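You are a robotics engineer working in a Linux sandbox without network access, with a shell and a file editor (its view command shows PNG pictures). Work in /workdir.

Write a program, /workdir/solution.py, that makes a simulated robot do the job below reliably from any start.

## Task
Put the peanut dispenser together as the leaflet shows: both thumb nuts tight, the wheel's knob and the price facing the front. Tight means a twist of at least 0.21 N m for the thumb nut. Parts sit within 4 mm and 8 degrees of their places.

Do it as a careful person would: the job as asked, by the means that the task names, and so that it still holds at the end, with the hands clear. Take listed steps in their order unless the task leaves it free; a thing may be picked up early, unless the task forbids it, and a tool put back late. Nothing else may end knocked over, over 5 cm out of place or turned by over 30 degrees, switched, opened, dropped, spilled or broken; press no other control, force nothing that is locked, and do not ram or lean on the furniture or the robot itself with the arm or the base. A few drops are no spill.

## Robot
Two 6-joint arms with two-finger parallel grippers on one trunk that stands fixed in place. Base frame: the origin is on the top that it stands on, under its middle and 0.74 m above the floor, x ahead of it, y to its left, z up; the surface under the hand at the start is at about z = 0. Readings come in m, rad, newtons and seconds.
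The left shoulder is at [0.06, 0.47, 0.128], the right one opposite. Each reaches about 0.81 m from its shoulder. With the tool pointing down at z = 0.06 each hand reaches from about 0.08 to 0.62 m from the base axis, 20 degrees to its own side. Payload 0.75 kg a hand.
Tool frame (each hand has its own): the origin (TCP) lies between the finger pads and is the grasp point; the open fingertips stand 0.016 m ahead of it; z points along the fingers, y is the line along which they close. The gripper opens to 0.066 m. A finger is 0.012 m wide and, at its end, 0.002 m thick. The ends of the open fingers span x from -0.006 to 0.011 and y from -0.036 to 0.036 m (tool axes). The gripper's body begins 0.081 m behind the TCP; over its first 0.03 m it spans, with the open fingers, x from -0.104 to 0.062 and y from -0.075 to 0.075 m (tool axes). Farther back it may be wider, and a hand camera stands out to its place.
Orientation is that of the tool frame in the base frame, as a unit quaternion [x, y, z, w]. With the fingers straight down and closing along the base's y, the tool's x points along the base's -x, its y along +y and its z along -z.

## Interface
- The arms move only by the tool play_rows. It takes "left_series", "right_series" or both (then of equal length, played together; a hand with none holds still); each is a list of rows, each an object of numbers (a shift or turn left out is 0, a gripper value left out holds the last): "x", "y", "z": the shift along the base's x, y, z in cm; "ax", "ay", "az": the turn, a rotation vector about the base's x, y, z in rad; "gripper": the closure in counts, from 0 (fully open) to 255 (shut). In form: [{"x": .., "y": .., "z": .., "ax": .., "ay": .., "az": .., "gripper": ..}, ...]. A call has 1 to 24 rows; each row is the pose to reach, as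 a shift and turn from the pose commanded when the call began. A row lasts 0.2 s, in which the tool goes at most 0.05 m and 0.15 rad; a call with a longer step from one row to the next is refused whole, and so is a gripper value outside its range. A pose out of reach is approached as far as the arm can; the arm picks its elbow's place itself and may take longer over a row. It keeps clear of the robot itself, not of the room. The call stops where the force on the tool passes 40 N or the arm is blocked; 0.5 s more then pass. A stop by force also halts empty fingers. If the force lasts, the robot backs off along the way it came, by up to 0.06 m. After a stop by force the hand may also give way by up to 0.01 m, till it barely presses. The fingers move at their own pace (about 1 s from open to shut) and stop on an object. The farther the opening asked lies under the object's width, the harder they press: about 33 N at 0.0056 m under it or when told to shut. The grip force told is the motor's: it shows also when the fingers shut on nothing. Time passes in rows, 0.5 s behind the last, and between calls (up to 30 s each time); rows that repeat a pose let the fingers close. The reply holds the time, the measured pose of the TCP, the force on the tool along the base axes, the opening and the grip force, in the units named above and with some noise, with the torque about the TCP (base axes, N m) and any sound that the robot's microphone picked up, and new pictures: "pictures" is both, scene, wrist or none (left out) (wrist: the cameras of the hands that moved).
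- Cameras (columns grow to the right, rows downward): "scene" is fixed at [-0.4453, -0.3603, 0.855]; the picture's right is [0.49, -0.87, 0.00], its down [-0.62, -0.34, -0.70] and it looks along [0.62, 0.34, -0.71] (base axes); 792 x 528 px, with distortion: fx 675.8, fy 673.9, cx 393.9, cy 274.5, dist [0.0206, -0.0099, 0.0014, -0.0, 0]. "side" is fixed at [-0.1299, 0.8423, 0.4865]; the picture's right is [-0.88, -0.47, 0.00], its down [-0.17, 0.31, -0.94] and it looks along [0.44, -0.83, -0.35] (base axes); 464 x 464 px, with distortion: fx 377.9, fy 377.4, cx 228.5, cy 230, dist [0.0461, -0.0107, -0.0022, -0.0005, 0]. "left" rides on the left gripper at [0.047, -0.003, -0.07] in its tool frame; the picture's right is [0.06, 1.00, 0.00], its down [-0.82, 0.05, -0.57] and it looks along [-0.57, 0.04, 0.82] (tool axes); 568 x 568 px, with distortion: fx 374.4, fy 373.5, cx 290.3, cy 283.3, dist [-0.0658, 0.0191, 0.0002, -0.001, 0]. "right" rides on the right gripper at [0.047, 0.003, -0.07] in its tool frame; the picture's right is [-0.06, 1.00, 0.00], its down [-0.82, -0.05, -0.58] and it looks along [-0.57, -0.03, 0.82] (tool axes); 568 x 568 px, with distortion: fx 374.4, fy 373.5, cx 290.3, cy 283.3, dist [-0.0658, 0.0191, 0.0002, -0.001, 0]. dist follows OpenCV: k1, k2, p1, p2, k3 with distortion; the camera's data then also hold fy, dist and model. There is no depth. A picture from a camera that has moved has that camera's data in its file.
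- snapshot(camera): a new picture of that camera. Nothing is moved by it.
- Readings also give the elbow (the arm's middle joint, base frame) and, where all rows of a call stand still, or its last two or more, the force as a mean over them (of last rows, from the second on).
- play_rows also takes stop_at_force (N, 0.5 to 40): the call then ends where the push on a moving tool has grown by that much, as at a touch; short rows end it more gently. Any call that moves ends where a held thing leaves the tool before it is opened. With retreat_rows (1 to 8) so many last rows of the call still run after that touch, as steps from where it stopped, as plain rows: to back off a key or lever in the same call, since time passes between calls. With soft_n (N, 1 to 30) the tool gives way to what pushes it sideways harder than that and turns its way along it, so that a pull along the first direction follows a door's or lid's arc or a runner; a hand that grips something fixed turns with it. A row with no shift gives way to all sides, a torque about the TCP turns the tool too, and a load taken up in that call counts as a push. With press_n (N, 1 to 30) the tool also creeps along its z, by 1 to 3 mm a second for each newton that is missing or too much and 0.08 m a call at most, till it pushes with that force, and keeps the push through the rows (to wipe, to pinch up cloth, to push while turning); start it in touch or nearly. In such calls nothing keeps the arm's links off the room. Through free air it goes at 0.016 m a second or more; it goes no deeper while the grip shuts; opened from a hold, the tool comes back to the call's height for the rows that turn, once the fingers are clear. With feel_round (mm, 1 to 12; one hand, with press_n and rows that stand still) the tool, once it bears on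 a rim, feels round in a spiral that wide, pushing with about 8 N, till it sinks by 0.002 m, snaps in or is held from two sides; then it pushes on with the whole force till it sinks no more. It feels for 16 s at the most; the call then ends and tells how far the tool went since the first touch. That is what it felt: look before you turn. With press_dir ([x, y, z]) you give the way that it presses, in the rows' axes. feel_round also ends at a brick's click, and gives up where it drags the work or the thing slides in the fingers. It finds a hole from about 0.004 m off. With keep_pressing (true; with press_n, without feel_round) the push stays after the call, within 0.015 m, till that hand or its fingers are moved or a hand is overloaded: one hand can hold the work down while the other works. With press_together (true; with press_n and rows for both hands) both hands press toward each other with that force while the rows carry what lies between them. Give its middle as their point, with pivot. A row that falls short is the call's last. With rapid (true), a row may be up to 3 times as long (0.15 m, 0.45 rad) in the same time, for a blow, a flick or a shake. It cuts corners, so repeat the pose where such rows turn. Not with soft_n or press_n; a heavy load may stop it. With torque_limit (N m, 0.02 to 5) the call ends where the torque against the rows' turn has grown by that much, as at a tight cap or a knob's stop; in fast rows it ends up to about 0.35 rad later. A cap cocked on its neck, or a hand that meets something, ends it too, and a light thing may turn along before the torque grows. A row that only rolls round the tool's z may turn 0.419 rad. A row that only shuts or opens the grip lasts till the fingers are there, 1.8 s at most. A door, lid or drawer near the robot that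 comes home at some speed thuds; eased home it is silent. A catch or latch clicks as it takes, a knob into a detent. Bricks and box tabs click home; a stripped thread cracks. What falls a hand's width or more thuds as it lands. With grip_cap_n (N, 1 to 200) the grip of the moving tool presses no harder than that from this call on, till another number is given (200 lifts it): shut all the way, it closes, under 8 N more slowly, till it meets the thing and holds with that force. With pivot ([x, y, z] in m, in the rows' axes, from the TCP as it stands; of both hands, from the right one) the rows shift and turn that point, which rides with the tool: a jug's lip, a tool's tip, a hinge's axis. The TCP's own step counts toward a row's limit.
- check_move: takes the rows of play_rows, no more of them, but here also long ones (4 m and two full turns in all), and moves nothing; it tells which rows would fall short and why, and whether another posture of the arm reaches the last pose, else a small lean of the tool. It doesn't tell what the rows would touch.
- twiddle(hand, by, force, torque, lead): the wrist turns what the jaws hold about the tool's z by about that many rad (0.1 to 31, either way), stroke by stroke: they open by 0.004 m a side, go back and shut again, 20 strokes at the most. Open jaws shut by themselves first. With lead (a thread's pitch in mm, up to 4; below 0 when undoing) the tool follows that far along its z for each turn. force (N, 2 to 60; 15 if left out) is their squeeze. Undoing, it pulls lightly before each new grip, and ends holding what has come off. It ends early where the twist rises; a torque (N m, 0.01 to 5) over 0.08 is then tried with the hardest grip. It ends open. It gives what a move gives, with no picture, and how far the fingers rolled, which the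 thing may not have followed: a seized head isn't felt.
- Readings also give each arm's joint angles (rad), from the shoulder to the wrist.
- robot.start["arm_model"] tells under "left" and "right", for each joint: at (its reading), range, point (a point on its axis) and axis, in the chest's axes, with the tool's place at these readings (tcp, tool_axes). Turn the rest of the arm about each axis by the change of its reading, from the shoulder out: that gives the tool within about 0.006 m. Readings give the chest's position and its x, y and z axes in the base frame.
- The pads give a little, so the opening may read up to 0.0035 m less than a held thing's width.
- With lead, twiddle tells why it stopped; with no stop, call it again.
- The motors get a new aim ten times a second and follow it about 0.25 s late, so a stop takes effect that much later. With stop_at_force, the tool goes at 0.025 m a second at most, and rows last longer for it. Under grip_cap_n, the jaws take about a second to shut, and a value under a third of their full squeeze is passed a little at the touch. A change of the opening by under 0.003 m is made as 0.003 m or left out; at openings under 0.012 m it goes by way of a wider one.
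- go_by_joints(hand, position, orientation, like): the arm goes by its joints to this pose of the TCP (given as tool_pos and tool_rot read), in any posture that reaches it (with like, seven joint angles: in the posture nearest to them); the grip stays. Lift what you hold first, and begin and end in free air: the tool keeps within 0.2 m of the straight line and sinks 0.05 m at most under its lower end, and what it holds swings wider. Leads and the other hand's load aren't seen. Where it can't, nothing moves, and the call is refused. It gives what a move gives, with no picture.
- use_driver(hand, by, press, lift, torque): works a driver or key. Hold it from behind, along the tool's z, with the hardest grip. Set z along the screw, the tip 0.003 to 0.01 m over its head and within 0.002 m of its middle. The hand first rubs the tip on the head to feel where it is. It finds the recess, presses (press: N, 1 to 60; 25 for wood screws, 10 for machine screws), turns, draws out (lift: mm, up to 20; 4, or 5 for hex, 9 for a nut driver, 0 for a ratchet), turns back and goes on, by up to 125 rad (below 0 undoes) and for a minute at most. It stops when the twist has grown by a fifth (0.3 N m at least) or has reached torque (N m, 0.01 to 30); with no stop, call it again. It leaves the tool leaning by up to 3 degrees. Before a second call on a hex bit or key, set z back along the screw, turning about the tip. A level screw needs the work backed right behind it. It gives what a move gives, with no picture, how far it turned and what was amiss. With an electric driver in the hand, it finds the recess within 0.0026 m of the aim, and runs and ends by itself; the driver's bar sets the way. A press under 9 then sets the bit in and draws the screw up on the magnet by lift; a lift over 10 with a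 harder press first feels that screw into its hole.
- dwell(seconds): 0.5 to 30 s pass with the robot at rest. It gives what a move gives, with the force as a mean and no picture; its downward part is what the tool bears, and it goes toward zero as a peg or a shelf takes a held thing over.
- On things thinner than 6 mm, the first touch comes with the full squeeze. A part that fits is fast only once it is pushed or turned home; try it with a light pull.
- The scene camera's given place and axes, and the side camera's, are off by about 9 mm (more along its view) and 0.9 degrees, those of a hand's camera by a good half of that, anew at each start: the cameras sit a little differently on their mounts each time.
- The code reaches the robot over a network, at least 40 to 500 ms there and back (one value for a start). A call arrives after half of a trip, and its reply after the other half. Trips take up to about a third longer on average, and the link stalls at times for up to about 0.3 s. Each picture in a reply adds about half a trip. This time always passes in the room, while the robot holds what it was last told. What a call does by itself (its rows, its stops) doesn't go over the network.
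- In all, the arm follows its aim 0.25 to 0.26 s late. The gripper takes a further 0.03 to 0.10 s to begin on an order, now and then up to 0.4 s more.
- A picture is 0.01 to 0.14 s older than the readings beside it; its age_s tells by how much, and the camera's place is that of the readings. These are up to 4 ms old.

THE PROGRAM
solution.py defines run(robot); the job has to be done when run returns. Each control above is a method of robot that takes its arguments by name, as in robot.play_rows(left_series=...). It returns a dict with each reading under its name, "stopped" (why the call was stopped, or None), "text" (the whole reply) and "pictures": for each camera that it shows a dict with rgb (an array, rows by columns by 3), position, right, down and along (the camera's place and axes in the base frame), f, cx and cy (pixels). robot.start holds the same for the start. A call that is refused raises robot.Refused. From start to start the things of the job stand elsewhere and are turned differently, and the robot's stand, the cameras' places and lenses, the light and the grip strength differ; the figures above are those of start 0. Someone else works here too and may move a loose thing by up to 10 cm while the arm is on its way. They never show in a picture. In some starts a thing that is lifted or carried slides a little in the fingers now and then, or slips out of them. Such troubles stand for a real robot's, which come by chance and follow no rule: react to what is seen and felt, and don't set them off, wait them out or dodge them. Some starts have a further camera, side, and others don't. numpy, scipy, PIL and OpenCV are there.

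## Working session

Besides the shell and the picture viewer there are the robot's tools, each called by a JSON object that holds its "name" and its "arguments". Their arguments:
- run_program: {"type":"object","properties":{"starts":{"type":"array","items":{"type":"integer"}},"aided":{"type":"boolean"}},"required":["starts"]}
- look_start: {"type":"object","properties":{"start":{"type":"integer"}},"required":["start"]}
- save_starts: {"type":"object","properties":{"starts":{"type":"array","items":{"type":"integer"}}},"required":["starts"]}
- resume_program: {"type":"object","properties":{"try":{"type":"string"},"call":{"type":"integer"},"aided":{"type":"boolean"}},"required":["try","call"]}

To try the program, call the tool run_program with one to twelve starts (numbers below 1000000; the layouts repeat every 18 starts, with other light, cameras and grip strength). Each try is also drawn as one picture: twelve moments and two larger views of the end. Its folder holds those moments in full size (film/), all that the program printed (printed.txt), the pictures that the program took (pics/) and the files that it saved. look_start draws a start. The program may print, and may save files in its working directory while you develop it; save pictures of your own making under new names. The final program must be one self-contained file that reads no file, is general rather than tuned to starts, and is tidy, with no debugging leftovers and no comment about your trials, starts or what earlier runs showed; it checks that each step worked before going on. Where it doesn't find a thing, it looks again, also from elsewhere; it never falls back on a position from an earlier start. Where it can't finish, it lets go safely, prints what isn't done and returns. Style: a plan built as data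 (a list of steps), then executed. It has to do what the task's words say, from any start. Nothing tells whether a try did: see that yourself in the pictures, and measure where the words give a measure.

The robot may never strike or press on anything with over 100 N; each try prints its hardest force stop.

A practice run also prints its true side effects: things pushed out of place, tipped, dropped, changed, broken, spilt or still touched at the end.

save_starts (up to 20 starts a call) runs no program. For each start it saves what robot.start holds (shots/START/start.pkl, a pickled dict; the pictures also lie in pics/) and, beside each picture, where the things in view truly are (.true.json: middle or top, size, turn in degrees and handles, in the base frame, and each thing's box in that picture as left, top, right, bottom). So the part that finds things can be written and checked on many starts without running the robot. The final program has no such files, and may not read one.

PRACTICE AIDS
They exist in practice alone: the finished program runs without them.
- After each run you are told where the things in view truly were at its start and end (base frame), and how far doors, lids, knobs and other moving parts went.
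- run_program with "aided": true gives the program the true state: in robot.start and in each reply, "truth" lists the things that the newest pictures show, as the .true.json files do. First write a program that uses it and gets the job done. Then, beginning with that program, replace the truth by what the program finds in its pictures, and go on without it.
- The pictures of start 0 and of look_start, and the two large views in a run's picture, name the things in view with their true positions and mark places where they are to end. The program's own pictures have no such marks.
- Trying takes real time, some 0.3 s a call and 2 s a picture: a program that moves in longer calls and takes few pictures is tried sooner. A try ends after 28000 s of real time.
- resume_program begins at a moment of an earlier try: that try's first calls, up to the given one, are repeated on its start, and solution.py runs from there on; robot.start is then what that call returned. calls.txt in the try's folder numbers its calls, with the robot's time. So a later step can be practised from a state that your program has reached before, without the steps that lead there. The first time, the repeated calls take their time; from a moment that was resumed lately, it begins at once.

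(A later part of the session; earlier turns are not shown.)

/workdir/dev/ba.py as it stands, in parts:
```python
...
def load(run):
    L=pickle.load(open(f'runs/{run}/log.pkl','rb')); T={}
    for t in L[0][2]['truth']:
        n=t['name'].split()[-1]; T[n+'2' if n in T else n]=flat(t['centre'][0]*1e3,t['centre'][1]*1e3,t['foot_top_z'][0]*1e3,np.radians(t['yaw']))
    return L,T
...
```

```bash
cd /workdir && cat src/60_world.py; cat dev/w_main.py; cat dev/g.sh
```

```text
# ---------------------------------------------------------------- the bench and the ways across it

STEADY_ELBOW = 1.45
TAKING, PARTING = 26, 12
HOVER, FAR = 65, 40
LOW, HIGH = 120, 270
AXLE = box([0], (-28, 28), [17.2])


@dataclass(eq=False)
class Thing:
    kind: str
    frame: np.ndarray

    @property
    def shape(self):
        return SHAPES[self.kind]

    @property
    def cloud(self):
        return apply(self.frame, self.shape.cloud)


@dataclass
class Grasp:
    """How an arm holds a part at some place. `grip` is the tool's pose in the part's frame."""
    arm: Arm
    hold: Hold
    tilt: float
    grip: np.ndarray
    cost: float


@lru_cache(maxsize=None)
def grips(kind, righting):
    """Each hold, heading and tilt in which the hand's body clears the part, with the tool's pose in its frame."""
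    found = []
    for hold in RIGHTING_HOLDS.get(kind, ()) if righting else HOLDS[kind]:
        body = hand_spheres(hold.width)[FINGERS:]
        for bearing, tilt in product(hold.headings, hold.tilts):
            grip = turn(z=bearing * DEG) @ pose(hold.point) @ DOWN @ turn(y=tilt * DEG) @ pose(-PINCH)
            if (SHAPES[kind].distance(apply(grip, body[:, :3])) - body[:, 3]).min() > 4.5:
                found.append((hold, bearing, tilt, grip))
    return found


def rests(kind):
    """The poses in which a thing may be found: on the drying board if it is kept there, upright, or tipped over."""
    on_board = [flat(z=ON_THE_BOARD[kind])] if kind in ON_THE_BOARD else []
    turns = [turn(x * DEG, y * DEG) for x, y in TIPPED.get(kind, ())]
    corners = [apply(t, SHAPES[kind].hull.points) for t in turns]
    return on_board + [pose()] + [pose(-c.min(0) - np.ptp(c, axis=0) * (0.5, 0.5, 0)) @ t for t, c in zip(turns, corners)]


def tipped(frame):
    return lean(frame) > 0.5


def approach(frame, grip):
    """The direction from which the hand comes: from above, or along its fingers if the part has tipped over."""
    return -(frame @ grip)[:3, 2] if tipped(frame) else UP


def carried(arm):
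    return Thing(arm.load.kind, arm.tool() @ arm.load.frame)


def misfit(thing, seat):
    """How far the thing's middle is beside its place in the seat, and how far any of it is too high."""
    local, shape = inv(seat) @ thing.frame, thing.shape
    marks = AXLE if thing.kind == "wheel" else shape.cloud
    return norm((apply(local, shape.middle) - shape.middle)[:2]), (apply(local, marks) - marks)[:, 2].max()


def best_pair(picks, places):
    """The cost of the best way from one place to another, and its grasps at both ends."""
    pairs = [(picks[sort].cost + places[sort].cost, picks[sort], places[sort]) for sort in picks if sort in places]
    return min(pairs, key=lambda pair: pair[0], default=(np.inf, None, None))


class Bench:
    """Where the things are, and which poses and ways keep clear of them.

    Up to the `ceiling` things may stand that have not been seen, so that space counts as cramped.
    """

    def __init__(self, arms):
        self.arms, self.ceiling = arms, 0
        self.things = [Thing("mast", pose())]
        self.things += [Thing(kind, flat(*arm.shoulder[:2])) for arm in arms for kind in ("arm base", "arm's berth")]

    def gaps(self, spheres, ignore=(), table=True):
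        """How far each sphere is from the table and the things on it, up to FAR."""
        shape, spheres = spheres.shape[:-1], spheres.reshape(-1, 4)
        heights = spheres[:, 2] - spheres[:, 3] if table else np.full(len(spheres), np.inf)
        least = np.minimum(heights, (heights - self.ceiling).clip(6, FAR))
        for thing in self.things:
            if thing not in ignore:
                local = apply(inv(thing.frame), spheres[:, :3])
                near = norm(local - local.clip(thing.shape.low, thing.shape.high), axis=1) - spheres[:, 3] < least
                if near.any():
                    least[near] = np.minimum(least[near], thing.shape.distance(local[near]) - spheres[near, 3])
        return least.reshape(shape)

    def room(self, arm, frames, opening, load=None):
        """The least gap that the arm and its load leave at each of these tool poses."""
        spheres = np.array([arm.spheres(frame, opening) for frame in frames])
        if load is not None:
            carried = np.array([apply(frame, load.cloud) for frame in frames])
            spheres = np.concatenate([spheres, np.pad(carried, ((0, 0), (0, 0), (0, 1)), constant_values=5)], axis=1)
        return self.gaps(spheres).min(1)

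    def clearance(self, arm, frame, opening, way=UP, ignore=()):
        """The least gaps that the fingertips and the rest of the arm leave on their way to this tool pose."""
        gaps = self.gaps(np.array([arm.spheres(pose(way * z) @ frame, opening) for z in (0, 20, 40, HOVER)]), ignore)
        return gaps[:, :TIPS].min(), gaps[:, TIPS:].min()

    def route(self, arm, goal):
        """Joint angles that lead the arm to the joint angles `goal` on a short way that keeps well clear of all."""
        def room(joints):
            return self.room(arm, [arm.tool(q) for q in joints], arm.opening, arm.load)

        def length(steps):
            return norm(steps * (450, 450, 350, 150, 200, 60), axis=-1)

        def cost(a, b):
            joints = np.linspace(a, b, 2 + int(length(b - a) / 15))
            gaps = room(joints)
            least = np.min([gap - 2 + 0.1 * length(joints - end) for end, gap in ends], axis=0).clip(max=5)
            return np.inf if (gaps < least).any() else length(b - a) * (1 + np.mean((4 - gaps / 8).clip(0) ** 3))

        def detours(q, guesses):
            frame = arm.tool(q)
            inward = (arm.shoulder - frame[:3, 3]) * (1, 1, 0)
            shifts = [inward / norm(inward) * back + UP * up for back in (0, 70, 180) for up in (0, 30, 70, 130, 240)]
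            shifts += [-frame[:3, 2] * back for back in (40, 100)]
            shifted = [arm.joints_for(pose(s) @ frame) for s in shifts[1:] if arm.ease(pose(s) @ frame) > 0]
            swung = [q - SHOULDER * lift for lift in (0.12, 0.3, 0.55)]
            swung += list(RANDOM.normal(q - SHOULDER * 0.3, 0.2, (guesses, 6)))
            legs = [(cost(q, aim), aim) for aim in [q] + shifted + list(np.clip(swung, LOWEST, HIGHEST))]
            return [leg for leg in legs if leg[0] < np.inf]

        ends = list(zip((arm.joints, goal), room([arm.joints, goal])))
        for guesses in (0, 50) if ends[1][1] > 0 else ():
            pairs = product(detours(arm.joints, guesses), detours(goal, guesses))
            best, way = np.inf, None
            for bound, a, b in sorted(((p + q + length(b - a), a, b) for (p, a), (q, b) in pairs), key=lambda w: w[0]):
                if bound >= best:
                    break
                total = bound - length(b - a) + cost(a, b)
                if total < best:
                    best, way = total, [a, b, goal]
            if way:
                dbg("   route", best, ends[0][1], ends[1][1], min(room(np.linspace(a, b, 20)).min() for a, b in zip([arm.joints] + way, way)))  #dev
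                return way
        raise Trouble(f"the {arm.side} arm has no clear way")

    def travel(self, arm, goal):
        """Takes the arm to the joint angles, after the other one has got out of the way."""
        for other in self.arms:
            if other is not arm:
                self.park(other)
        self.go(arm, goal)

    def park(self, arm):
        if not arm.parked:
            self.go(arm, PARKED)

    def go(self, arm, goal):
        arm.trim = pose()
        way = [arm.joints] + self.route(arm, goal)
        for before, aim in zip(way, way[1:]):
            if norm(aim - before) > 1e-3:
                arm.sweep(aim)

    def withdraw(self, arm, heights=(10, 25, HOVER)):
        """Lifts the hand straight up from its work, as far as the arm can and as there is room overhead."""
        def room(frame):
            return self.gaps(arm.spheres(frame, arm.opening)[TIPS:]).min()

        for frame in [raised(arm.tool(), height) for height in heights]:
            if arm.ease(frame) > -0.03 and room(frame) > min(4, room(arm.tool()) - 1):
                arm.glide(frame, PINCH)

    def widen(self, arm):
        """Opens the fingers as far as there is room."""
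        openings = np.arange(OPEN, arm.opening + 2, -5)
        if len(openings):
            arm.grip(max(openings, key=lambda opening: min(6, *self.room(arm, [arm.tool()], opening))))

    def viewpoint(self, arm, spot, distance, slant, side):
        """Joint angles at which the camera sees the spot past the fingers, if there are any.

        The line of sight should lean by `slant` degrees, and run `side` degrees off the arm's own way.
        """
        outward = np.arctan2(*(spot - arm.shoulder)[1::-1])
        sight = arm.stated_mount[:3, 3] + distance * np.array([-np.sin(22 * DEG), 0, np.cos(22 * DEG)])
        choices = sorted(product(range(-165, 166, 15), range(-20, 61, 5)),
                         key=lambda c: abs(c[0] - side) + 3 * abs(c[1] - slant))
        for bearing, leaning in choices:
            frame = flat(*spot, outward + bearing * DEG) @ DOWN @ turn(y=(22 - leaning) * DEG) @ pose(-sight)
            if arm.ease(frame) > 0.03 and self.room(arm, [frame], OPEN)[0] > 25:
                return arm.joints_for(frame)
        return None

    def view(self, arm, spot, distance, slant=0, side=0, ceiling=LOW):
        """A list with a picture of the spot, or an empty one if the arm cannot get a view of it."""
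        self.ceiling = ceiling
        try:
            joints = self.viewpoint(arm, np.array(spot, float), distance, slant, side)
            if joints is None:
                return []
            self.travel(arm, joints)
        finally:
            self.ceiling = 0
        arm.grip(OPEN)
        return [arm.look()]

    def grasps(self, thing, frame, lift=HOVER, spare=TAKING, care=0.4, sorts=None, ignore=()):
        """The best grasp of each sort on the thing at this pose; those of one sort differ only by its symmetry.

        The fingers open `spare` wider than the thing. A stretched arm is unsteady, which counts by `care`.
        """
        found = {}
        for arm, (hold, bearing, tilt, grip) in product(self.arms, grips(thing.kind, tipped(thing.frame))):
            sort, tool = (arm, hold, tilt, bearing % (360 // SYMMETRY.get(thing.kind, 1))), frame @ grip
            slant, way = lean(tool @ DOWN) / DEG, approach(frame, grip)
            if slant > 62 or sorts is not None and sort not in sorts:
                continue
            ease = min(arm.ease(pose(shift) @ tool) for shift in (0 * UP, lift * UP, lift * way))
            if ease <= 0:
                continue
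            stretch = max(0, STEADY_ELBOW - arm.joints_for(raised(tool, lift / 3))[2])
            cost = hold.cost + slant / 80 + 4 * max(0, 0.15 - ease) + care * stretch * (1 + 2 * stretch)
            if sort not in found or cost < found[sort].cost:
                tips, rest = self.clearance(arm, tool, hold.width + spare, way, [thing, *ignore])
                cost += max(0, 1 - tips / 7) + max(0, 1.5 - rest / 12) ** 2
                if tips > 0.5 and rest > 3 and (sort not in found or cost < found[sort].cost):
                    found[sort] = Grasp(arm, hold, tilt, grip, cost)
        return found

    def free_places(self, kind, near, ignore=(), rest=pose()):
        """Poses in which a thing of this kind could rest clear of all others, those next to `near` first."""
        size = norm(apply(rest, SHAPES[kind].cloud)[:, :2], axis=1).max()
        spots = sorted(box(range(80, 441, 30), range(-330, 331, 30), [0]), key=lambda spot: norm((spot - near)[:2]))
        yaws = np.arange(0, 360 / (1 if tipped(rest) else SYMMETRY.get(kind, 1)), 45) * DEG
        for spot in spots:
            if self.gaps(np.array([[*spot[:2], z, size] for z in (0, 50, 100)]), ignore, table=False).min() > 15:
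                yield from (flat(*spot, yaw) @ rest for yaw in yaws)

    def stopover(self, thing, picks, places):
        """The best free place to put the thing down on its way: the whole cost, the first two grasps, the pose."""
        best, ideal = (np.inf, None, None, None), sum(min(g.cost for g in end.values()) for end in (picks, places))
        sorts = {sort for end in (picks, places) for sort in sorted(end, key=lambda s: end[s].cost)[:12]}
        for frame in islice(self.free_places(thing.kind, (140, 0, 0), [thing]), 240):
            there = self.grasps(thing, frame, sorts=sorts)
            cost, pick, put = best_pair(picks, there)
            cost += best_pair(there, places)[0]
            if cost < best[0]:
                best = cost, pick, put, frame
            if cost < ideal + 0.8:
                break
        return best

    def moves(self, thing, step, seat, may_stop):
        """Ways to start the thing toward its seat: the cost, the thing, the first two grasps, and a stopover or None."""
        if tipped(thing.frame):
            cost, pick, put, frame = self.righting(thing)
            yield cost + 5, thing, pick, put, frame
            return
        picks = self.grasps(thing, thing.frame)
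        places = self.grasps(thing, seat, step.depth + 25, PARTING, care=2)
        places = {sort: grasp for sort, grasp in places.items() if grasp.tilt >= 0 or not step.blind}
        hides_seat = step.blind and norm((thing.frame - seat)[:3, 3]) < 100
        cost, pick, place = best_pair(picks, {} if hides_seat else places)
        yield cost, thing, pick, place, None
        if may_stop and picks and places and cost > 1:
            cost, pick, place, frame = self.stopover(thing, picks, places)
            yield cost + (1.5 if thing.kind == "plate" else 0.4), thing, pick, place, frame

    def righting(self, thing):
        """Two grasps and a free place that bring a tipped thing upright, or to where it can be turned further."""
        picks = self.grasps(thing, thing.frame)
        for rest in sorted(rests(thing.kind), key=lean) if picks else ():
            options = []
            sorts = {sort for sort, pick in picks.items() if abs(abs(pick.tilt) - lean(rest) / DEG) < 60}
            places = self.free_places(thing.kind, thing.frame[:3, 3], [thing], rest)
            for frame in islice(places, 0, 500, 3) if sorts and lean(rest) < lean(thing.frame) + 0.2 else ():
                cost, pick, put = best_pair(picks, self.grasps(thing, frame, sorts=sorts))
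                if tipped(rest) and cost < np.inf:
                    onward, most = self.grasps(thing, frame).values(), max(50, lean(rest) / DEG - 40)
                    cost += min((grasp.cost for grasp in onward if abs(grasp.tilt) < most), default=np.inf)
                if cost < np.inf:
                    options.append((cost, pick, put, frame))
                if len(options) == 30:
                    break
            if options:
                return min(options, key=lambda option: option[0])
        return np.inf, None, None, None

    def resting_place(self, arm):
        """The nearest free place where the arm can stand what it holds upright, or else the place it came from."""
        kind = arm.load.kind
        for place in self.free_places(kind, arm.tool()[:3, 3]):
            for yaw in np.arange(0, 2 * np.pi, 2 * np.pi / SYMMETRY.get(kind, 1)):
                tool = place @ flat(yaw=yaw) @ inv(arm.load.frame)
                if min(arm.ease(tool), arm.ease(raised(tool, HOVER))) > 0.1:
                    tips, others = self.clearance(arm, tool, arm.hold.width + TAKING)
                    if tips > -3 and others > 5:
                        return tool @ arm.load.frame
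        return arm.origin

    def way_to(self, thing, loose):
        """Which of the loose things keeps the hand off this one, and a grasp and a free place to move it by."""
        now = len(self.grasps(thing, thing.frame))
        for other in sorted(loose, key=lambda other: norm((other.frame - thing.frame)[:2, 3]))[1:4]:
            movable = other.kind != "plate" and not tipped(other.frame)
            if movable and len(self.grasps(thing, thing.frame, ignore=[other])) > now:
                picks = self.grasps(other, other.frame)
                places = (frame for frame in self.free_places(other.kind, other.frame[:3, 3], [other])
                          if norm((frame - thing.frame)[:2, 3]) > 170)
                for frame in islice(places, 120 if picks else 0):
                    cost, pick, put = best_pair(picks, self.grasps(other, frame, sorts=picks))
                    if cost < 2 * min(grasp.cost for grasp in picks.values()) + 0.6:
                        return other, pick, put, frame
        raise Trouble(f"no hand can get at the {thing.kind}")

RESUME=None
real_run=run
def run(robot):
    global PROXY, Job
    robot=PROXY=Proxy(robot)
    try:
        if RESUME:
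            job=restore(robot,RESUME); job.survey=lambda:None; Job=lambda robot:job
        real_run(robot)
        dbg('END','real %.0fs'%(time.time()-robot.t0),'cpu %.0fs'%time.process_time())
    except Exception as e:
        import traceback; dbg(traceback.format_exc()); print('CRASHED',repr(e))
    finally: robot.save()
#!/bin/bash
# g.sh run_start from to [pattern]
d=$(ls -d /workdir/runs/${1/_/_start}); awk -F'[][ ]' -v a=$2 -v b=$3 '$2>=a && $2<=b' $d/dbg.txt | grep -E "${4:-.}" | grep -vE "${5:-poise|lower|candidate|anchor|^\[[0-9 s]*\] foot}" | cut -c1-150
```

```bash
cd /workdir && grep -n -E "twists|STROKE|TROUBLE" runs/031_start99/dbg.txt | cut -c1-200 | head -70
```

```text
460:[297 479s] TROUBLE the left arm stopped: stopped in row 7 (left hand): the held thing left the tool; the commanded pose is now the measured one
530:[355 565s] STROKE 7.39 0.00 28.80 2.47 [ 0.07 -0.12  9.55] q2 1.10
540:[371 598s] STROKE 6.46 0.00 27.10 2.47 [ 2.61 -0.99  8.34] q2 1.08
546:[383 627s] STROKE 5.38 0.00 26.80 2.47 [ 1.11 -0.17 11.09] q2 1.08
552:[395 655s] STROKE 4.39 0.00 26.80 2.47 [ 0.37 -0.06  8.16] q2 1.10
557:[406 682s] STROKE 3.20 0.00 26.80 2.47 [ 0.13 -0.32  5.98] q2 1.09
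562:[417 709s] STROKE 2.21 0.00 26.80 2.47 [ 0.48 -0.09  9.33] q2 1.10
567:[439 750s]    twists [ 0.   -0.01 -0.02 -0.03 -0.06 -0.01 -0.02  0.03  0.09  0.1   0.14]
568:[439 750s] STROKE 0.98 0.12 26.80 2.16 [-0.54  0.15  5.57] q2 1.11
575:[462 783s]    twists [ 0.    0.01 -0.02 -0.05  0.01 -0.01  0.06  0.1   0.12  0.22  0.25]
576:[462 783s] STROKE 0.01 0.24 26.80 -2.49 [-0.44 -0.23 10.45] q2 1.12
584:[485 809s]    twists [ 0.    0.12  0.08  0.06 -0.03 -0.03 -0.01 -0.05  0.04  0.11  0.22]
585:[485 809s] STROKE 0.04 0.17 26.80 -2.52 [ 0.1  -0.42 10.67] q2 1.12
594:[509 837s]    twists [ 0.    0.15  0.13  0.09  0.   -0.06 -0.05 -0.06  0.03  0.13  0.21]
595:[509 837s] STROKE -0.12 0.17 26.80 -2.52 [-0.31 -0.45 10.06] q2 1.12
601:[530 861s]    twists [ 0.    0.1   0.04 -0.05 -0.05 -0.01 -0.01  0.    0.08  0.15  0.19]
602:[530 861s] STROKE -0.34 0.17 26.80 -2.53 [-0.   -1.33  9.77] q2 1.11
611:[554 889s]    twists [ 0.   -0.02 -0.01 -0.06 -0.06  0.04  0.06  0.08  0.18  0.15  0.21]
612:[554 889s] STROKE -0.20 0.18 26.80 -2.51 [-0.56 -2.16 11.83] q2 1.11
619:[576 915s]    twists [ 0.    0.16  0.15  0.09 -0.02 -0.01 -0.05 -0.03  0.03  0.16  0.23]
620:[576 915s] STROKE -0.11 0.20 26.80 -2.52 [-0.4  -0.9  11.02] q2 1.12
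631:[603 946s]    twists [ 0.    0.11  0.11  0.11  0.03  0.03 -0.05 -0.01  0.04  0.16  0.16]
632:[603 946s] STROKE -0.26 0.16 26.80 -2.54 [ 0.19 -0.09 13.48] q2 1.12
639:[625 972s]    twists [ 0.    0.12  0.08  0.05  0.    0.02 -0.01 -0.06  0.09  0.13  0.16]
640:[625 972s] STROKE -0.15 0.15 26.80 -2.54 [ 0.42 -0.58 10.05] q2 1.11
646:[646 997s]    twists [ 0.    0.11  0.09 -0.03 -0.06 -0.04 -0.04  0.03  0.09  0.16  0.21]
647:[646 997s] STROKE -0.21 0.18 26.80 -2.53 [ 0.12 -0.96 10.21] q2 1.11
652:[666 1020s]    twists [ 0.    0.16  0.13  0.09  0.07 -0.04  0.    0.    0.    0.14  0.18]
653:[666 1020s] STROKE -0.28 0.16 26.80 -2.53 [-0.02  0.56 10.12] q2 1.11
658:[686 1043s]    twists [ 0.    0.06  0.11 -0.05 -0.04 -0.03  0.01  0.01  0.16  0.15  0.21]
659:[686 1043s] STROKE -0.34 0.18 26.80 -2.53 [-0.   -1.22  9.73] q2 1.10
667:[709 1069s]    twists [ 0.    0.09 -0.06 -0.03 -0.02 -0.04 -0.02  0.05  0.15  0.2   0.17]
668:[709 1069s] STROKE -0.40 0.18 26.80 -2.52 [ 0.09 -2.02 11.41] q2 1.10
674:[730 1093s]    twists [ 0.    0.11  0.06  0.   -0.05 -0.05 -0.05  0.03  0.09  0.12  0.17]
675:[730 1093s] STROKE -0.26 0.15 26.80 -2.53 [ 0.14 -1.28 10.83] q2 1.10
682:[752 1119s]    twists [ 0.    0.1  -0.05 -0.04 -0.01 -0.03 -0.02  0.04  0.09  0.17  0.19]
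683:[752 1119s] STROKE -0.30 0.18 26.80 -2.53 [ 0.09 -1.65  9.93] q2 1.11
691:[775 1146s]    twists [ 0.    0.1   0.1  -0.06 -0.05 -0.05 -0.04  0.03  0.12  0.15  0.21]
692:[775 1146s] STROKE -0.28 0.18 26.80 -2.52 [ 0.32 -1.42 11.6 ] q2 1.10
700:[798 1172s]    twists [ 0.    0.13  0.21  0.11  0.01 -0.04 -0.03 -0.05 -0.06  0.05  0.19]
701:[798 1172s] STROKE -0.25 0.17 26.80 -2.53 [ 0.04 -1.3   9.82] q2 1.11
712:[825 1204s]    twists [ 0.    0.12  0.14  0.08  0.   -0.01 -0.03 -0.02  0.    0.07  0.2 ]
713:[825 1204s] STROKE -0.37 0.14 26.80 -2.54 [ 0.14 -0.58  8.24] q2 1.10
718:[845 1228s]    twists [ 0.    0.08 -0.05 -0.05 -0.04 -0.03  0.02  0.08  0.14  0.2   0.24]
719:[845 1228s] STROKE -0.28 0.22 26.80 -2.52 [ 0.01 -1.72 11.48] q2 1.09
728:[869 1255s]    twists [ 0.    0.16  0.15  0.08  0.05  0.06 -0.02 -0.02 -0.01  0.09  0.19]
729:[869 1255s] STROKE -0.25 0.15 26.80 -2.52 [0.06 0.43 9.61] q2 1.12
738:[893 1283s]    twists [ 0.    0.17  0.13  0.   -0.04 -0.02 -0.05  0.03  0.09  0.12  0.2 ]
739:[893 1283s] STROKE -0.41 0.16 26.80 -2.53 [-0.03 -1.52 11.72] q2 1.11
745:[914 1307s]    twists [ 0.    0.14  0.14 -0.05 -0.05 -0.05 -0.03 -0.01  0.05  0.16  0.25]
746:[914 1307s] STROKE -0.17 0.21 26.80 -2.53 [-0.1  -1.83 10.7 ] q2 1.10
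747:[918 1313s] TROUBLE the nut does not get tight
764:[945 1353s]    twists [ 0.    0.13  0.11 -0.03 -0.06 -0.06 -0.05  0.07  0.17  0.18  0.24]
765:[945 1353s] STROKE -0.17 0.21 26.80 -2.51 [ 0.11 -1.19 10.  ] q2 1.12
776:[971 1383s]    twists [ 0.    0.12  0.05  0.03 -0.03 -0.05 -0.05  0.05  0.07  0.2   0.18]
777:[971 1383s] STROKE -0.06 0.19 26.80 -2.53 [ 0.09 -0.24  8.84] q2 1.12
783:[992 1407s]    twists [ 0.    0.16  0.09  0.08  0.    0.   -0.03 -0.04  0.04  0.18  0.22]
784:[992 1407s] STROKE -0.12 0.20 26.80 -2.53 [ 0.16 -0.14 10.14] q2 1.12
792:[1015 1434s]    twists [ 0.    0.08  0.1  -0.02 -0.05 -0.03 -0.04 -0.01  0.09  0.17  0.19]
793:[1015 1434s] STROKE -0.17 0.18 26.80 -2.53 [-0.05 -1.11 10.21] q2 1.12
799:[1036 1459s]    twists [ 0.   -0.04 -0.06  0.01  0.02  0.11  0.1   0.12  0.14  0.21  0.21]
800:[1036 1459s] STROKE -0.14 0.21 26.80 -2.52 [-0.06 -2.11  9.41] q2 1.11
805:[1056 1482s]    twists [ 0.    0.14  0.06  0.08 -0.02 -0.03 -0.03 -0.01  0.1   0.16  0.22]
806:[1056 1482s] STROKE -0.19 0.19 26.80 -2.54 [-0.11 -0.18  8.92] q2 1.11
817:[1083 1513s]    twists [ 0.    0.1   0.13  0.03  0.01 -0.01 -0.02 -0.03  0.07  0.2   0.22]
818:[1083 1513s] STROKE -0.24 0.21 26.80 -2.52 [ 0.15 -0.01 10.27] q2 1.12
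828:[1108 1542s]    twists [ 0.   -0.04 -0.06 -0.04 -0.01 -0.03  0.05  0.12  0.12  0.15  0.18]
829:[1108 1542s] STROKE -0.17 0.16 26.80 -2.53 [ 0.12 -2.03 12.39] q2 1.10
836:[1130 1568s]    twists [ 0.    0.08 -0.06 -0.05 -0.03 -0.02  0.02  0.07  0.1   0.19  0.2 ]
837:[1130 1568s] STROKE -0.02 0.20 26.80 -2.52 [ 0.32 -1.83 10.41] q2 1.11
```

```bash
cd /workdir && grep -h -E "twists" runs/031_start{97,98,100,101,102,103,104,105,106,107,108}/dbg.txt | cut -c1-200 | head -70; cat dev/dev*.py 2>/dev/null | head -5; ls dev
```

```text
[428 717s]    twists [0.   0.31 0.37]
[585 1012s]    twists [0.   0.13 0.28 0.37 0.45]
[427 716s]    twists [0.   0.08 0.19 0.31 0.43]
[561 997s]    twists [0.   0.16 0.34 0.4 ]
[388 808s]    twists [0.   0.14 0.32 0.4 ]
[524 1132s]    twists [0.   0.24 0.4  0.45]
[493 1056s]    twists [0.   0.12 0.25 0.35 0.42]
[634 1366s]    twists [0.   0.17 0.25 0.35 0.41]
[395 861s]    twists [0.   0.22 0.36 0.4 ]
[557 1213s]    twists [0.   0.14 0.31 0.31 0.43]
[351 654s]    twists [0.   0.1  0.27 0.37 0.38]
[533 991s]    twists [0.   0.1  0.27 0.36 0.4 ]
[464 900s]    twists [0.   0.17 0.32 0.38]
[608 1216s]    twists [0.   0.18 0.36 0.39]
[428 795s]    twists [0.   0.14 0.26 0.35 0.39]
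[616 1174s]    twists [0.   0.31 0.37]
[365 820s]    twists [0.   0.19 0.26 0.34 0.44]
[505 1157s]    twists [0.   0.23 0.38 0.41]
[446 793s]    twists [0.   0.21 0.27 0.28 0.32 0.31 0.34 0.31 0.33 0.34]
[609 1110s]    twists [0.   0.15 0.33 0.34]
[398 707s]    twists [0.   0.23 0.31 0.27 0.33 0.35]
[560 1009s]    twists [0.   0.24 0.26 0.3  0.28 0.24 0.29 0.24 0.28 0.04 0.1 ]
[586 1046s]    twists [ 0.    0.3   0.27  0.27  0.2   0.08 -0.04 -0.01  0.01  0.04  0.06]
att.py
ba.py
ba2.py
base0.py
base1.py
build.py
common.py
e1.py
e2.py
e3.py
ed.py
falls.py
fing0.py
fing1.py
g.sh
grips.py
hosts.py
kin0.py
kin1.py
kin2.py
lib.py
mkfalls.py
models0.py
mont.py
mroom.py
mv.py
opt.py
ov.py
pic.py
rs.py
show.py
sumry.py
t1.py
t10.py
t11.py
t12.py
t13.py
t2.py
t20.py
t21.py
t22.py
t23.py
t24.py
t25.py
t26.py
t27.py
t28.py
t3.py
t30.py
t31.py
t32.py
t33.py
t4.py
t5.py
t6.py
t7.py
t8.py
t9.py
t_host.py
t_plan.py
vis0.py
w_anchor.py
w_drop.py
w_exp.py
w_fall.py
w_feel.py
w_main.py
w_plate.py
w_survey.py
wrap.py
```

```bash
cd /workdir && cat > dev/twists.py <<'EOF'
import pickle, sys, numpy as np
run,a,b=sys.argv[1],int(sys.argv[2]),int(sys.argv[3])
d='runs/'+run.replace('_','_start')
log=pickle.load(open(d+'/log.pkl','rb'))
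print(type(log), len(log), type(log[0]))
e=log[a]
print(e.keys() if hasattr(e,'keys') else [type(x) for x in e])
EOF
python dev/twists.py 031_99 500 530; sed -n 1,80p dev/wrap.py; sed -n 495,512p runs/031_start99/calls.txt | cut -c1-250
```

```text
<class 'tuple'> 2 <class 'list'>
import pickle,time
np.set_printoptions(precision=2,suppress=True,linewidth=170)
class Proxy:
    """logs every call"""
    def __init__(s,r): s.r=r; s.start=r.start; s.n=0; s.log=[(0,'start',{},s.strip(r.start))]; s.notes=[]; s.moves=[]; s.t0=time.time(); s.t=0; s.truth=r.start.get('truth'); s.ck=0
    def strip(s,rep):
        rep=dict(rep); rep['pictures']={k:{a:b for a,b in v.items() if a!='rgb'} for k,v in (rep.get('pictures') or {}).items()}; return rep
    def __getattr__(s,name):
        f=getattr(s.r,name)
        if not callable(f) or isinstance(f,type): return f
        def g(**kw):
            rep=f(**kw); s.n+=1; s.log.append((s.n,name,kw,s.strip(rep))); s.t=rep.get('time_s',s.t)
            for v in (rep.get('pictures') or {}).values(): v['call']=s.n
            if rep.get('truth'): s.truth=rep['truth']
            return rep
        return g
    def save(s): pickle.dump((s.log,s.notes),open('log.pkl','wb')); pickle.dump(s.moves,open('moves.pkl','wb'))
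PROXY=None
def dbg(*a):
    line='[%d %.0fs] '%(PROXY.n,PROXY.t)+' '.join(('%.2f'%x if isinstance(x,float) else str(x)) for x in a)
    open('dbg.txt','a').write(line+'\n')
def mmdeg(T): return untwist(T)/[1,1,1,DEG,DEG,DEG]
def note(tag,picture,items,*info):
    dbg(tag,*[i[0] for i in items[:1]],*info)
    PROXY.notes.append((tag,picture.call,picture.arm.side,None,[(k,inv(picture.frame)@f) for k,f in items],[round(x,2) for x in info if isinstance(x,float)]))
def checkpoint(job):
    r=PROXY; k=r.ck; r.ck+=1
    arms=[{kk:v for kk,v in a.__dict__.items() if kk not in('hold','robot','load')} for a in job.arms]
    for a in arms: a['reply']={kk:v for kk,v in a['reply'].items() if kk!='pictures'}
    st=dict(arms=arms,things=[(t.kind,t.frame) for t in job.bench.things],loose=[job.bench.things.index(t) for t in job.loose],built={n:job.bench.things.index(t) for n,t in job.built.items()},done=job.done,last_seen=job.last_seen)
    pickle.dump(st,open('ck%d.pkl'%k,'wb'))
    dbg('CHECKPOINT',k,job.pending[0].name if job.pending else 'end','call',r.n,'real %.0fs'%(time.time()-r.t0),'cpu %.0fs'%time.process_time()); r.save()
def restore(robot,path):
    st=pickle.load(open(path,'rb'))
    global Arm
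    real=Arm; Arm=lambda robot,side: object.__new__(real)
    init=Bench.__init__; Bench.__init__=lambda s,arms: s.__dict__.update(arms=arms,ceiling=0)
    job=Job(robot); Arm=real; Bench.__init__=init
    for a,d in zip(job.arms,st['arms']): a.trim=pose(); a.hold=a.load=None; a.__dict__.update(d); a.robot=robot; a.drag=np.zeros((2,6)) if np.shape(getattr(a,'drag',0))!=(2,6) else a.drag
    job.bench.things=[Thing(*t) for t in st['things']]; job.loose=[job.bench.things[i] for i in st['loose']]; job.built={n:job.bench.things[i] for n,i in st['built'].items()}; job.foot=job.built['foot']
    job.done=st.get('done',set(job.built)-{'foot'}); job.last_seen=st.get('last_seen',{})
    return job
def record(arm,before,batch): PROXY.moves.append((PROXY.n,arm.side,before,arm.aim.copy(),np.array(batch),arm.joints,arm.load.kind if arm.load else None,arm.reply[arm.side+'_contact_force']))
495 820.9 s play_rows
496 822.7 s play_rows
497 823.5 s play_rows
498 824.6 s play_rows
499 825.5 s play_rows
500 826.7 s play_rows
501 827.9 s play_rows
502 829.0 s play_rows
503 830.2 s play_rows
504 831.4 s play_rows
505 832.6 s play_rows
506 833.8 s play_rows
507 834.9 s play_rows
508 836.1 s play_rows
509 837.3 s play_rows
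510 838.3 s play_rows
511 839.9 s play_rows
512 841.1 s play_rowsTraceback (most recent call last):
  File "/workdir/dev/twists.py", line 6, in <module>
    e=log[a]
      ~~~^^^
IndexError: tuple index out of range
```

```bash
cd /workdir && cat > dev/twists.py <<'EOF'
import pickle, sys, numpy as np
np.set_printoptions(precision=3,suppress=True,linewidth=200)
run,a,b=sys.argv[1],int(sys.argv[2]),int(sys.argv[3])
d='runs/'+run.replace('_','_start')
log=pickle.load(open(d+'/log.pkl','rb'))[0]
moves={m[0]:m for m in pickle.load(open(d+'/moves.pkl','rb'))}
for n,name,kw,rep in log[a:b+1]:
    if n in moves:
        m=moves[n]; s=m[1]
        print(n,s,'rows',len(m[4]),'aim5 %.3f'%m[4][-1][5],'q5 %.3f'%m[5][5],'raw q',np.array(rep[s+'_joint angles'])[[4,5,6]],'tq',np.array(rep[s+'_ft_torque']),'F',np.array(rep[s+'_contact_force']),'w %.1f g %.0f'%(rep[s+'_width']*1000,rep[s+'_grip_force']),(rep['stopped'] or '')[:130])
    else: print(n,name)
EOF
python dev/twists.py 031_99 494 532; echo; python dev/twists.py 031_99 420 441
```

```text
494 left rows 3 aim5 -2.930 q5 -2.952 raw q [0.042 1.45  2.951] tq [ 0.15  0.23 -0.03] F [  9.  -13.7   1.2] w 41.8 g 0 
495 left rows 3 aim5 -2.930 q5 -2.952 raw q [0.042 1.447 2.951] tq [-0.14 -0.1  -0.03] F [-3.3  6.3 -0.8] w 41.8 g 0 
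496 left rows 4 aim5 -2.930 q5 -2.951 raw q [0.044 1.447 2.95 ] tq [ 0.26  0.08 -0.01] F [ 1.5 -1.4  4.8] w 28.8 g 33 
497 left rows 1 aim5 -2.951 q5 -2.951 raw q [0.044 1.445 2.951] tq [ 0.02 -0.09 -0.12] F [-3.   4.2  4. ] w 28.8 g 33 
498 left rows 22 aim5 -0.200 q5 -2.897 raw q [0.047 1.445 2.897] tq [ 0.04 -0.01 -0.21] F [-0.8  1.3 -0.4] w 28.8 g 33 stopped in row 3 (left hand): the torque grew by the amount asked; the commanded pose is now the measured one
499 left rows 1 aim5 -2.877 q5 -2.900 raw q [0.047 1.445 2.899] tq [ 0.25  0.13 -0.04] F [ 5.5 -8.1 -3.7] w 28.8 g 32 
500 left rows 3 aim5 -2.837 q5 -2.890 raw q [0.047 1.445 2.887] tq [0.26 0.09 0.21] F [ 5.2 -8.6 -6.2] w 28.8 g 33 
501 left rows 3 aim5 -2.797 q5 -2.847 raw q [0.049 1.445 2.847] tq [0.18 0.11 0.19] F [ 4.5 -5.5 -6.8] w 28.8 g 33 
502 left rows 3 aim5 -2.757 q5 -2.804 raw q [0.049 1.445 2.803] tq [-0.18  0.13  0.15] F [ 1.4 -2.2 -8.9] w 28.6 g 33 
503 left rows 3 aim5 -2.717 q5 -2.734 raw q [0.051 1.443 2.731] tq [ 0.24  0.04 -0.06] F [ 3.5 -5.8 -6.9] w 28.2 g 33 
504 left rows 3 aim5 -2.677 q5 -2.698 raw q [0.051 1.443 2.697] tq [-0.21 -0.21  0.  ] F [ -2.1   3.5 -12.5] w 27.9 g 33 
505 left rows 3 aim5 -2.637 q5 -2.659 raw q [0.052 1.445 2.658] tq [-0.19 -0.19 -0.01] F [ -2.8   5.7 -14. ] w 27.5 g 33 
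506 left rows 3 aim5 -2.597 q5 -2.621 raw q [0.052 1.445 2.621] tq [-0.31 -0.02  0.  ] F [ -3.3   4.8 -13. ] w 27.3 g 33 
507 left rows 3 aim5 -2.557 q5 -2.584 raw q [0.056 1.447 2.583] tq [-0.19 -0.18  0.09] F [ -2.2   4.1 -12.6] w 27.1 g 33 
508 left rows 3 aim5 -2.517 q5 -2.561 raw q [0.054 1.449 2.56 ] tq [0.15 0.28 0.19] F [ 3.7 -5.2 -6.3] w 26.8 g 33 
509 left rows 3 aim5 -2.477 q5 -2.524 raw q [0.056 1.447 2.524] tq [0.29 0.09 0.27] F [ 5.7 -8.4 -4.9] w 26.8 g 33 
510 left rows 2 aim5 -2.524 q5 -2.524 raw q [0.061 1.447 2.522] tq [ 0.05 -0.28 -0.15] F [ -0.4  -0.2 -10.8] w 26.8 g 33 
511 left rows 4 aim5 -2.524 q5 -2.543 raw q [0.061 1.449 2.545] tq [-0.14 -0.21  0.  ] F [ 1.5 -2.8 -4.2] w 41.8 g 0 
512 left rows 3 aim5 -2.524 q5 -2.545 raw q [0.063 1.454 2.545] tq [-0.12 -0.12  0.01] F [ 1.9 -2.  -3.3] w 41.8 g 0 
513 left rows 5 aim5 -2.930 q5 -2.951 raw q [0.054 1.45  2.95 ] tq [-0.21 -0.05 -0.02] F [-0.2 -0.3 -4.1] w 41.8 g 0 
514 snapshot
515 left rows 3 aim5 -2.930 q5 -2.952 raw q [0.056 1.447 2.95 ] tq [ 0.24  0.13 -0.06] F [ 1.4 -1.8  4.6] w 41.8 g 0 
516 left rows 3 aim5 -2.930 q5 -2.950 raw q [0.054 1.443 2.951] tq [-0.09  0.04  0.  ] F [-0.5  1.9  0.9] w 41.8 g 0 
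517 left rows 4 aim5 -2.930 q5 -2.951 raw q [0.052 1.445 2.951] tq [-0.31 -0.07  0.03] F [-3.4  6.2  1.1] w 28.8 g 33 
518 left rows 1 aim5 -2.951 q5 -2.954 raw q [0.052 1.449 2.953] tq [-0.13 -0.23 -0.2 ] F [-6.1 11.1  0.7] w 28.8 g 33 
519 left rows 22 aim5 -0.200 q5 -2.908 raw q [0.056 1.452 2.906] tq [-0.02  0.07 -0.13] F [ 3.4 -3.4  1.3] w 28.8 g 33 stopped in row 3 (left hand): the torque grew by the amount asked; the commanded pose is now the measured one
520 left rows 1 aim5 -2.888 q5 -2.910 raw q [0.056 1.452 2.909] tq [-0.09 -0.22  0.1 ] F [ 0.5 -3.1 -7.1] w 28.8 g 33 
521 left rows 3 aim5 -2.848 q5 -2.886 raw q [0.056 1.452 2.883] tq [0.23 0.07 0.16] F [ 3.9 -6.5 -5.3] w 28.8 g 33 
522 left rows 3 aim5 -2.808 q5 -2.821 raw q [0.056 1.449 2.822] tq [ 0.28  0.01 -0.1 ] F [  8.3 -12.4  -2.8] w 28.6 g 33 
523 left rows 3 aim5 -2.768 q5 -2.785 raw q [0.058 1.447 2.784] tq [-0.1  -0.24  0.01] F [  0.7  -1.  -10.4] w 28.2 g 33 
524 left rows 3 aim5 -2.728 q5 -2.744 raw q [0.058 1.447 2.744] tq [-0.17  0.05  0.01] F [ 0.  -2.1 -9.6] w 27.7 g 33 
525 left rows 3 aim5 -2.688 q5 -2.705 raw q [0.061 1.447 2.704] tq [-0.04 -0.1   0.05] F [ 1.9 -3.3 -8.2] w 27.5 g 33 
526 left rows 3 aim5 -2.648 q5 -2.665 raw q [0.059 1.449 2.665] tq [-0.33 -0.07  0.05] F [ -0.7   1.  -11. ] w 27.3 g 33 
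527 left rows 3 aim5 -2.608 q5 -2.626 raw q [0.063 1.449 2.625] tq [-0.06 -0.12  0.06] F [ 2.4 -3.8 -6.6] w 27.1 g 33 
528 left rows 3 aim5 -2.568 q5 -2.592 raw q [0.063 1.45  2.594] tq [-0.34 -0.06  0.14] F [ -2.9   4.1 -12.9] w 26.8 g 33 
529 left rows 3 aim5 -2.528 q5 -2.560 raw q [0.065 1.452 2.56 ] tq [-0.09 -0.21  0.21] F [-0.9 -1.7 -8.5] w 26.8 g 33 
530 left rows 3 aim5 -2.488 q5 -2.526 raw q [0.065 1.454 2.525] tq [-0.29 -0.12  0.25] F [ -7.9   9.4 -15.3] w 26.8 g 33 
531 left rows 2 aim5 -2.526 q5 -2.526 raw q [0.065 1.456 2.524] tq [-0.15 -0.22 -0.14] F [-1.2  1.4 -9.9] w 26.8 g 33 
532 left rows 4 aim5 -2.526 q5 -2.534 raw q [0.075 1.456 2.532] tq [ 0.09 -0.04  0.01] F [ 0.7 -2.1 -3.4] w 41.8 g 0 

420 left rows 3 aim5 2.473 q5 2.472 raw q [ 0.047  1.471 -2.473] tq [-0.18 -0.22  0.02] F [ 1.2 -1.4 -5.6] w 41.8 g 0 
421 left rows 24 aim5 -0.614 q5 -0.604 raw q [0.047 1.47  0.606] tq [-0.06 -0.07  0.02] F [ 4.  -5.6 -0.7] w 41.8 g 0 
422 left rows 19 aim5 -2.930 q5 -2.927 raw q [0.047 1.473 2.927] tq [0.13 0.16 0.02] F [ 3.3 -4.3 -0.3] w 41.8 g 0 
423 snapshot
424 left rows 3 aim5 -2.930 q5 -2.927 raw q [0.047 1.447 2.927] tq [0.12 0.19 0.03] F [-0.6  0.3  3.2] w 41.8 g 0 
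425 left rows 4 aim5 -2.930 q5 -2.927 raw q [0.045 1.452 2.927] tq [-0.31 -0.15  0.01] F [-7.4  9.5  0. ] w 26.8 g 33 
426 left rows 1 aim5 -2.927 q5 -2.926 raw q [0.045 1.452 2.927] tq [-0.25 -0.12  0.04] F [-5.8  8.7  3.6] w 26.8 g 33 
427 left rows 21 aim5 -0.200 q5 -0.207 raw q [0.045 1.459 0.209] tq [-0.22 -0.21  0.07] F [-5.   6.7  1.8] w 26.8 g 34 
428 left rows 21 aim5 2.480 q5 1.766 raw q [ 0.047  1.459 -1.768] tq [-0.17 -0.08 -0.06] F [-2.7  5.8 -2.7] w 26.8 g 33 stopped in row 17 (left hand): the torque grew by the amount asked; the commanded pose is now the measured one
429 left rows 1 aim5 1.786 q5 1.766 raw q [ 0.047  1.459 -1.768] tq [0.21 0.16 0.03] F [ 6.  -7.9 -4.8] w 26.8 g 33 
430 left rows 3 aim5 1.826 q5 1.805 raw q [ 0.047  1.459 -1.805] tq [0.36 0.15 0.05] F [ 4.  -5.5 -7.7] w 26.8 g 33 
431 left rows 3 aim5 1.866 q5 1.850 raw q [ 0.047  1.459 -1.85 ] tq [0.41 0.14 0.04] F [ 4.7 -6.5 -5.9] w 26.8 g 32 
432 left rows 3 aim5 1.906 q5 1.890 raw q [ 0.047  1.459 -1.89 ] tq [0.23 0.16 0.03] F [ 3.2 -4.9 -6.7] w 26.8 g 33 
433 left rows 3 aim5 1.946 q5 1.927 raw q [ 0.047  1.459 -1.927] tq [0.28 0.17 0.  ] F [ 3.  -5.7 -6.9] w 26.8 g 33 
434 left rows 3 aim5 1.986 q5 1.963 raw q [ 0.047  1.457 -1.963] tq [0.21 0.15 0.05] F [ 3.7 -4.7 -7.2] w 26.8 g 33 
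435 left rows 3 aim5 2.026 q5 2.008 raw q [ 0.047  1.457 -2.009] tq [0.16 0.07 0.04] F [ 3.1 -5.  -7.6] w 26.8 g 33 
436 left rows 3 aim5 2.066 q5 2.043 raw q [ 0.047  1.457 -2.046] tq [0.09 0.12 0.09] F [ 4.1 -6.2 -6.9] w 26.8 g 33 
437 left rows 3 aim5 2.106 q5 2.087 raw q [ 0.054  1.457 -2.086] tq [-0.34 -0.06  0.15] F [ -5.5   7.  -15.2] w 26.8 g 33 
438 left rows 3 aim5 2.146 q5 2.120 raw q [ 0.054  1.459 -2.122] tq [0.28 0.18 0.16] F [ 2.4 -3.9 -8. ] w 26.8 g 33 
439 left rows 3 aim5 2.186 q5 2.155 raw q [ 0.054  1.459 -2.155] tq [0.25 0.06 0.2 ] F [ 1.6 -4.5 -7.9] w 26.8 g 33 
440 left rows 2 aim5 2.155 q5 2.156 raw q [ 0.061  1.459 -2.157] tq [-0.16 -0.19 -0.06] F [ -1.8   1.7 -12.5] w 26.8 g 33 
441 left rows 4 aim5 2.155 q5 2.152 raw q [ 0.061  1.461 -2.152] tq [-0.13 -0.19  0.  ] F [-0.3 -1.3 -4.4] w 41.8 g 0 
```

```bash
cd /workdir && grep -n twists runs/031_start108/dbg.txt runs/031_start107/dbg.txt | cut -c1-120; python dev/twists.py 031_97 420 430;  python dev/twists.py 031_97 576 587
```

```text
runs/031_start108/dbg.txt:517:[398 707s]    twists [0.   0.23 0.31 0.27 0.33 0.35]
runs/031_start108/dbg.txt:634:[560 1009s]    twists [0.   0.24 0.26 0.3  0.28 0.24 0.29 0.24 0.28 0.04 0.1 ]
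runs/031_start108/dbg.txt:645:[586 1046s]    twists [ 0.    0.3   0.27  0.27  0.2   0.08 -0.04 -0.01  0.01  0.04  0.06]
runs/031_start107/dbg.txt:567:[446 793s]    twists [0.   0.21 0.27 0.28 0.32 0.31 0.34 0.31 0.33 0.34]
runs/031_start107/dbg.txt:693:[609 1110s]    twists [0.   0.15 0.33 0.34]
420 left rows 19 aim5 -2.930 q5 -2.922 raw q [-0.063  1.517  2.922] tq [ 0.02 -0.07 -0.02] F [ 3.7 -6.5 -1.7] w 42.0 g 0 
421 snapshot
422 left rows 3 aim5 -2.930 q5 -2.927 raw q [-0.061  1.515  2.927] tq [-0.1  -0.07  0.  ] F [-3.1  5.   1. ] w 42.0 g 0 
423 left rows 4 aim5 -2.930 q5 -2.933 raw q [-0.061  1.517  2.932] tq [0.15 0.29 0.08] F [ 0.7 -0.9  5.5] w 27.7 g 33 
424 left rows 1 aim5 -2.933 q5 -2.935 raw q [-0.061  1.517  2.934] tq [0.17 0.26 0.04] F [ 3.5 -6.   6.6] w 27.7 g 33 
425 left rows 22 aim5 -0.200 q5 -2.774 raw q [-0.063  1.513  2.773] tq [ 0.05  0.16 -0.04] F [ 0.9 -1.7  0.1] w 27.2 g 33 stopped in row 3 (left hand): the torque grew by the amount asked; the commanded pose is now the measured one
426 left rows 1 aim5 -2.754 q5 -2.775 raw q [-0.063  1.513  2.775] tq [-0.2  -0.37  0.1 ] F [ -0.4   0.2 -13.6] w 27.0 g 34 
427 left rows 3 aim5 -2.714 q5 -2.762 raw q [-0.061  1.513  2.763] tq [-0.17 -0.35  0.37] F [ -2.5   4.1 -12.7] w 27.0 g 33 
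428 left rows 3 aim5 -2.674 q5 -2.730 raw q [-0.059  1.513  2.728] tq [-0.14 -0.35  0.43] F [ -2.4   1.7 -13.3] w 27.0 g 33 
429 left rows 2 aim5 -2.730 q5 -2.738 raw q [-0.058  1.517  2.735] tq [ 0.17  0.02 -0.01] F [ 2.6 -4.1 -7.8] w 27.0 g 34 
430 left rows 4 aim5 -2.730 q5 -2.739 raw q [-0.058  1.517  2.74 ] tq [ 0.01  0.01 -0.03] F [ 1.9 -4.6 -3.5] w 42.1 g 0 
576 right rows 3 aim5 -2.930 q5 -2.924 raw q [-0.045  1.34  -2.925] tq [ 0.25 -0.13  0.03] F [-5.9 -9.3 -2.1] w 41.9 g 0 
577 right rows 4 aim5 -2.930 q5 -2.925 raw q [-0.044  1.34  -2.927] tq [-0.09  0.02  0.06] F [-3.5 -4.9 -0.4] w 27.6 g 33 
578 right rows 1 aim5 -2.925 q5 -2.925 raw q [-0.045  1.335 -2.925] tq [0.05 0.21 0.03] F [1.3 2.4 9.4] w 27.0 g 33 
579 right rows 21 aim5 -0.200 q5 -0.207 raw q [-0.044  1.342 -0.208] tq [-0.02  0.    0.08] F [-2.6 -5.   7.5] w 27.0 g 33 
580 right rows 21 aim5 2.480 q5 2.188 raw q [-0.04   1.335  2.187] tq [ 0.1  -0.04 -0.38] F [-0.6  0.2  0.5] w 27.0 g 33 stopped in row 21 (right hand): the torque grew by the amount asked; the commanded pose is now the measured one
581 right rows 1 aim5 2.208 q5 2.181 raw q [-0.04   1.335  2.182] tq [-0.21  0.13 -0.12] F [ 2.8  3.8 -6.1] w 26.8 g 34 
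582 right rows 3 aim5 2.248 q5 2.181 raw q [-0.042  1.335  2.182] tq [0.01 0.09 0.19] F [ 1.1  1.  -9.5] w 26.8 g 34 
583 right rows 3 aim5 2.288 q5 2.211 raw q [-0.045  1.337  2.21 ] tq [ 0.18 -0.12  0.34] F [ -0.7  -2.  -10.9] w 26.8 g 33 
584 right rows 3 aim5 2.328 q5 2.234 raw q [-0.045  1.337  2.232] tq [-0.14 -0.06  0.43] F [ 0.4  1.5 -9. ] w 26.9 g 33 
585 right rows 3 aim5 2.368 q5 2.266 raw q [-0.045  1.335  2.265] tq [-0.31  0.36  0.51] F [ 7.2  7.8 -5.6] w 27.0 g 33 
586 right rows 2 aim5 2.266 q5 2.246 raw q [-0.044  1.335  2.244] tq [-0.04 -0.04 -0.17] F [ 3.   3.  -9.7] w 26.9 g 33 
587 right rows 4 aim5 2.266 q5 2.222 raw q [-0.044  1.335  2.22 ] tq [ 0.21 -0.12 -0.04] F [ 0.1  0.4 -5.6] w 41.9 g 0 
```

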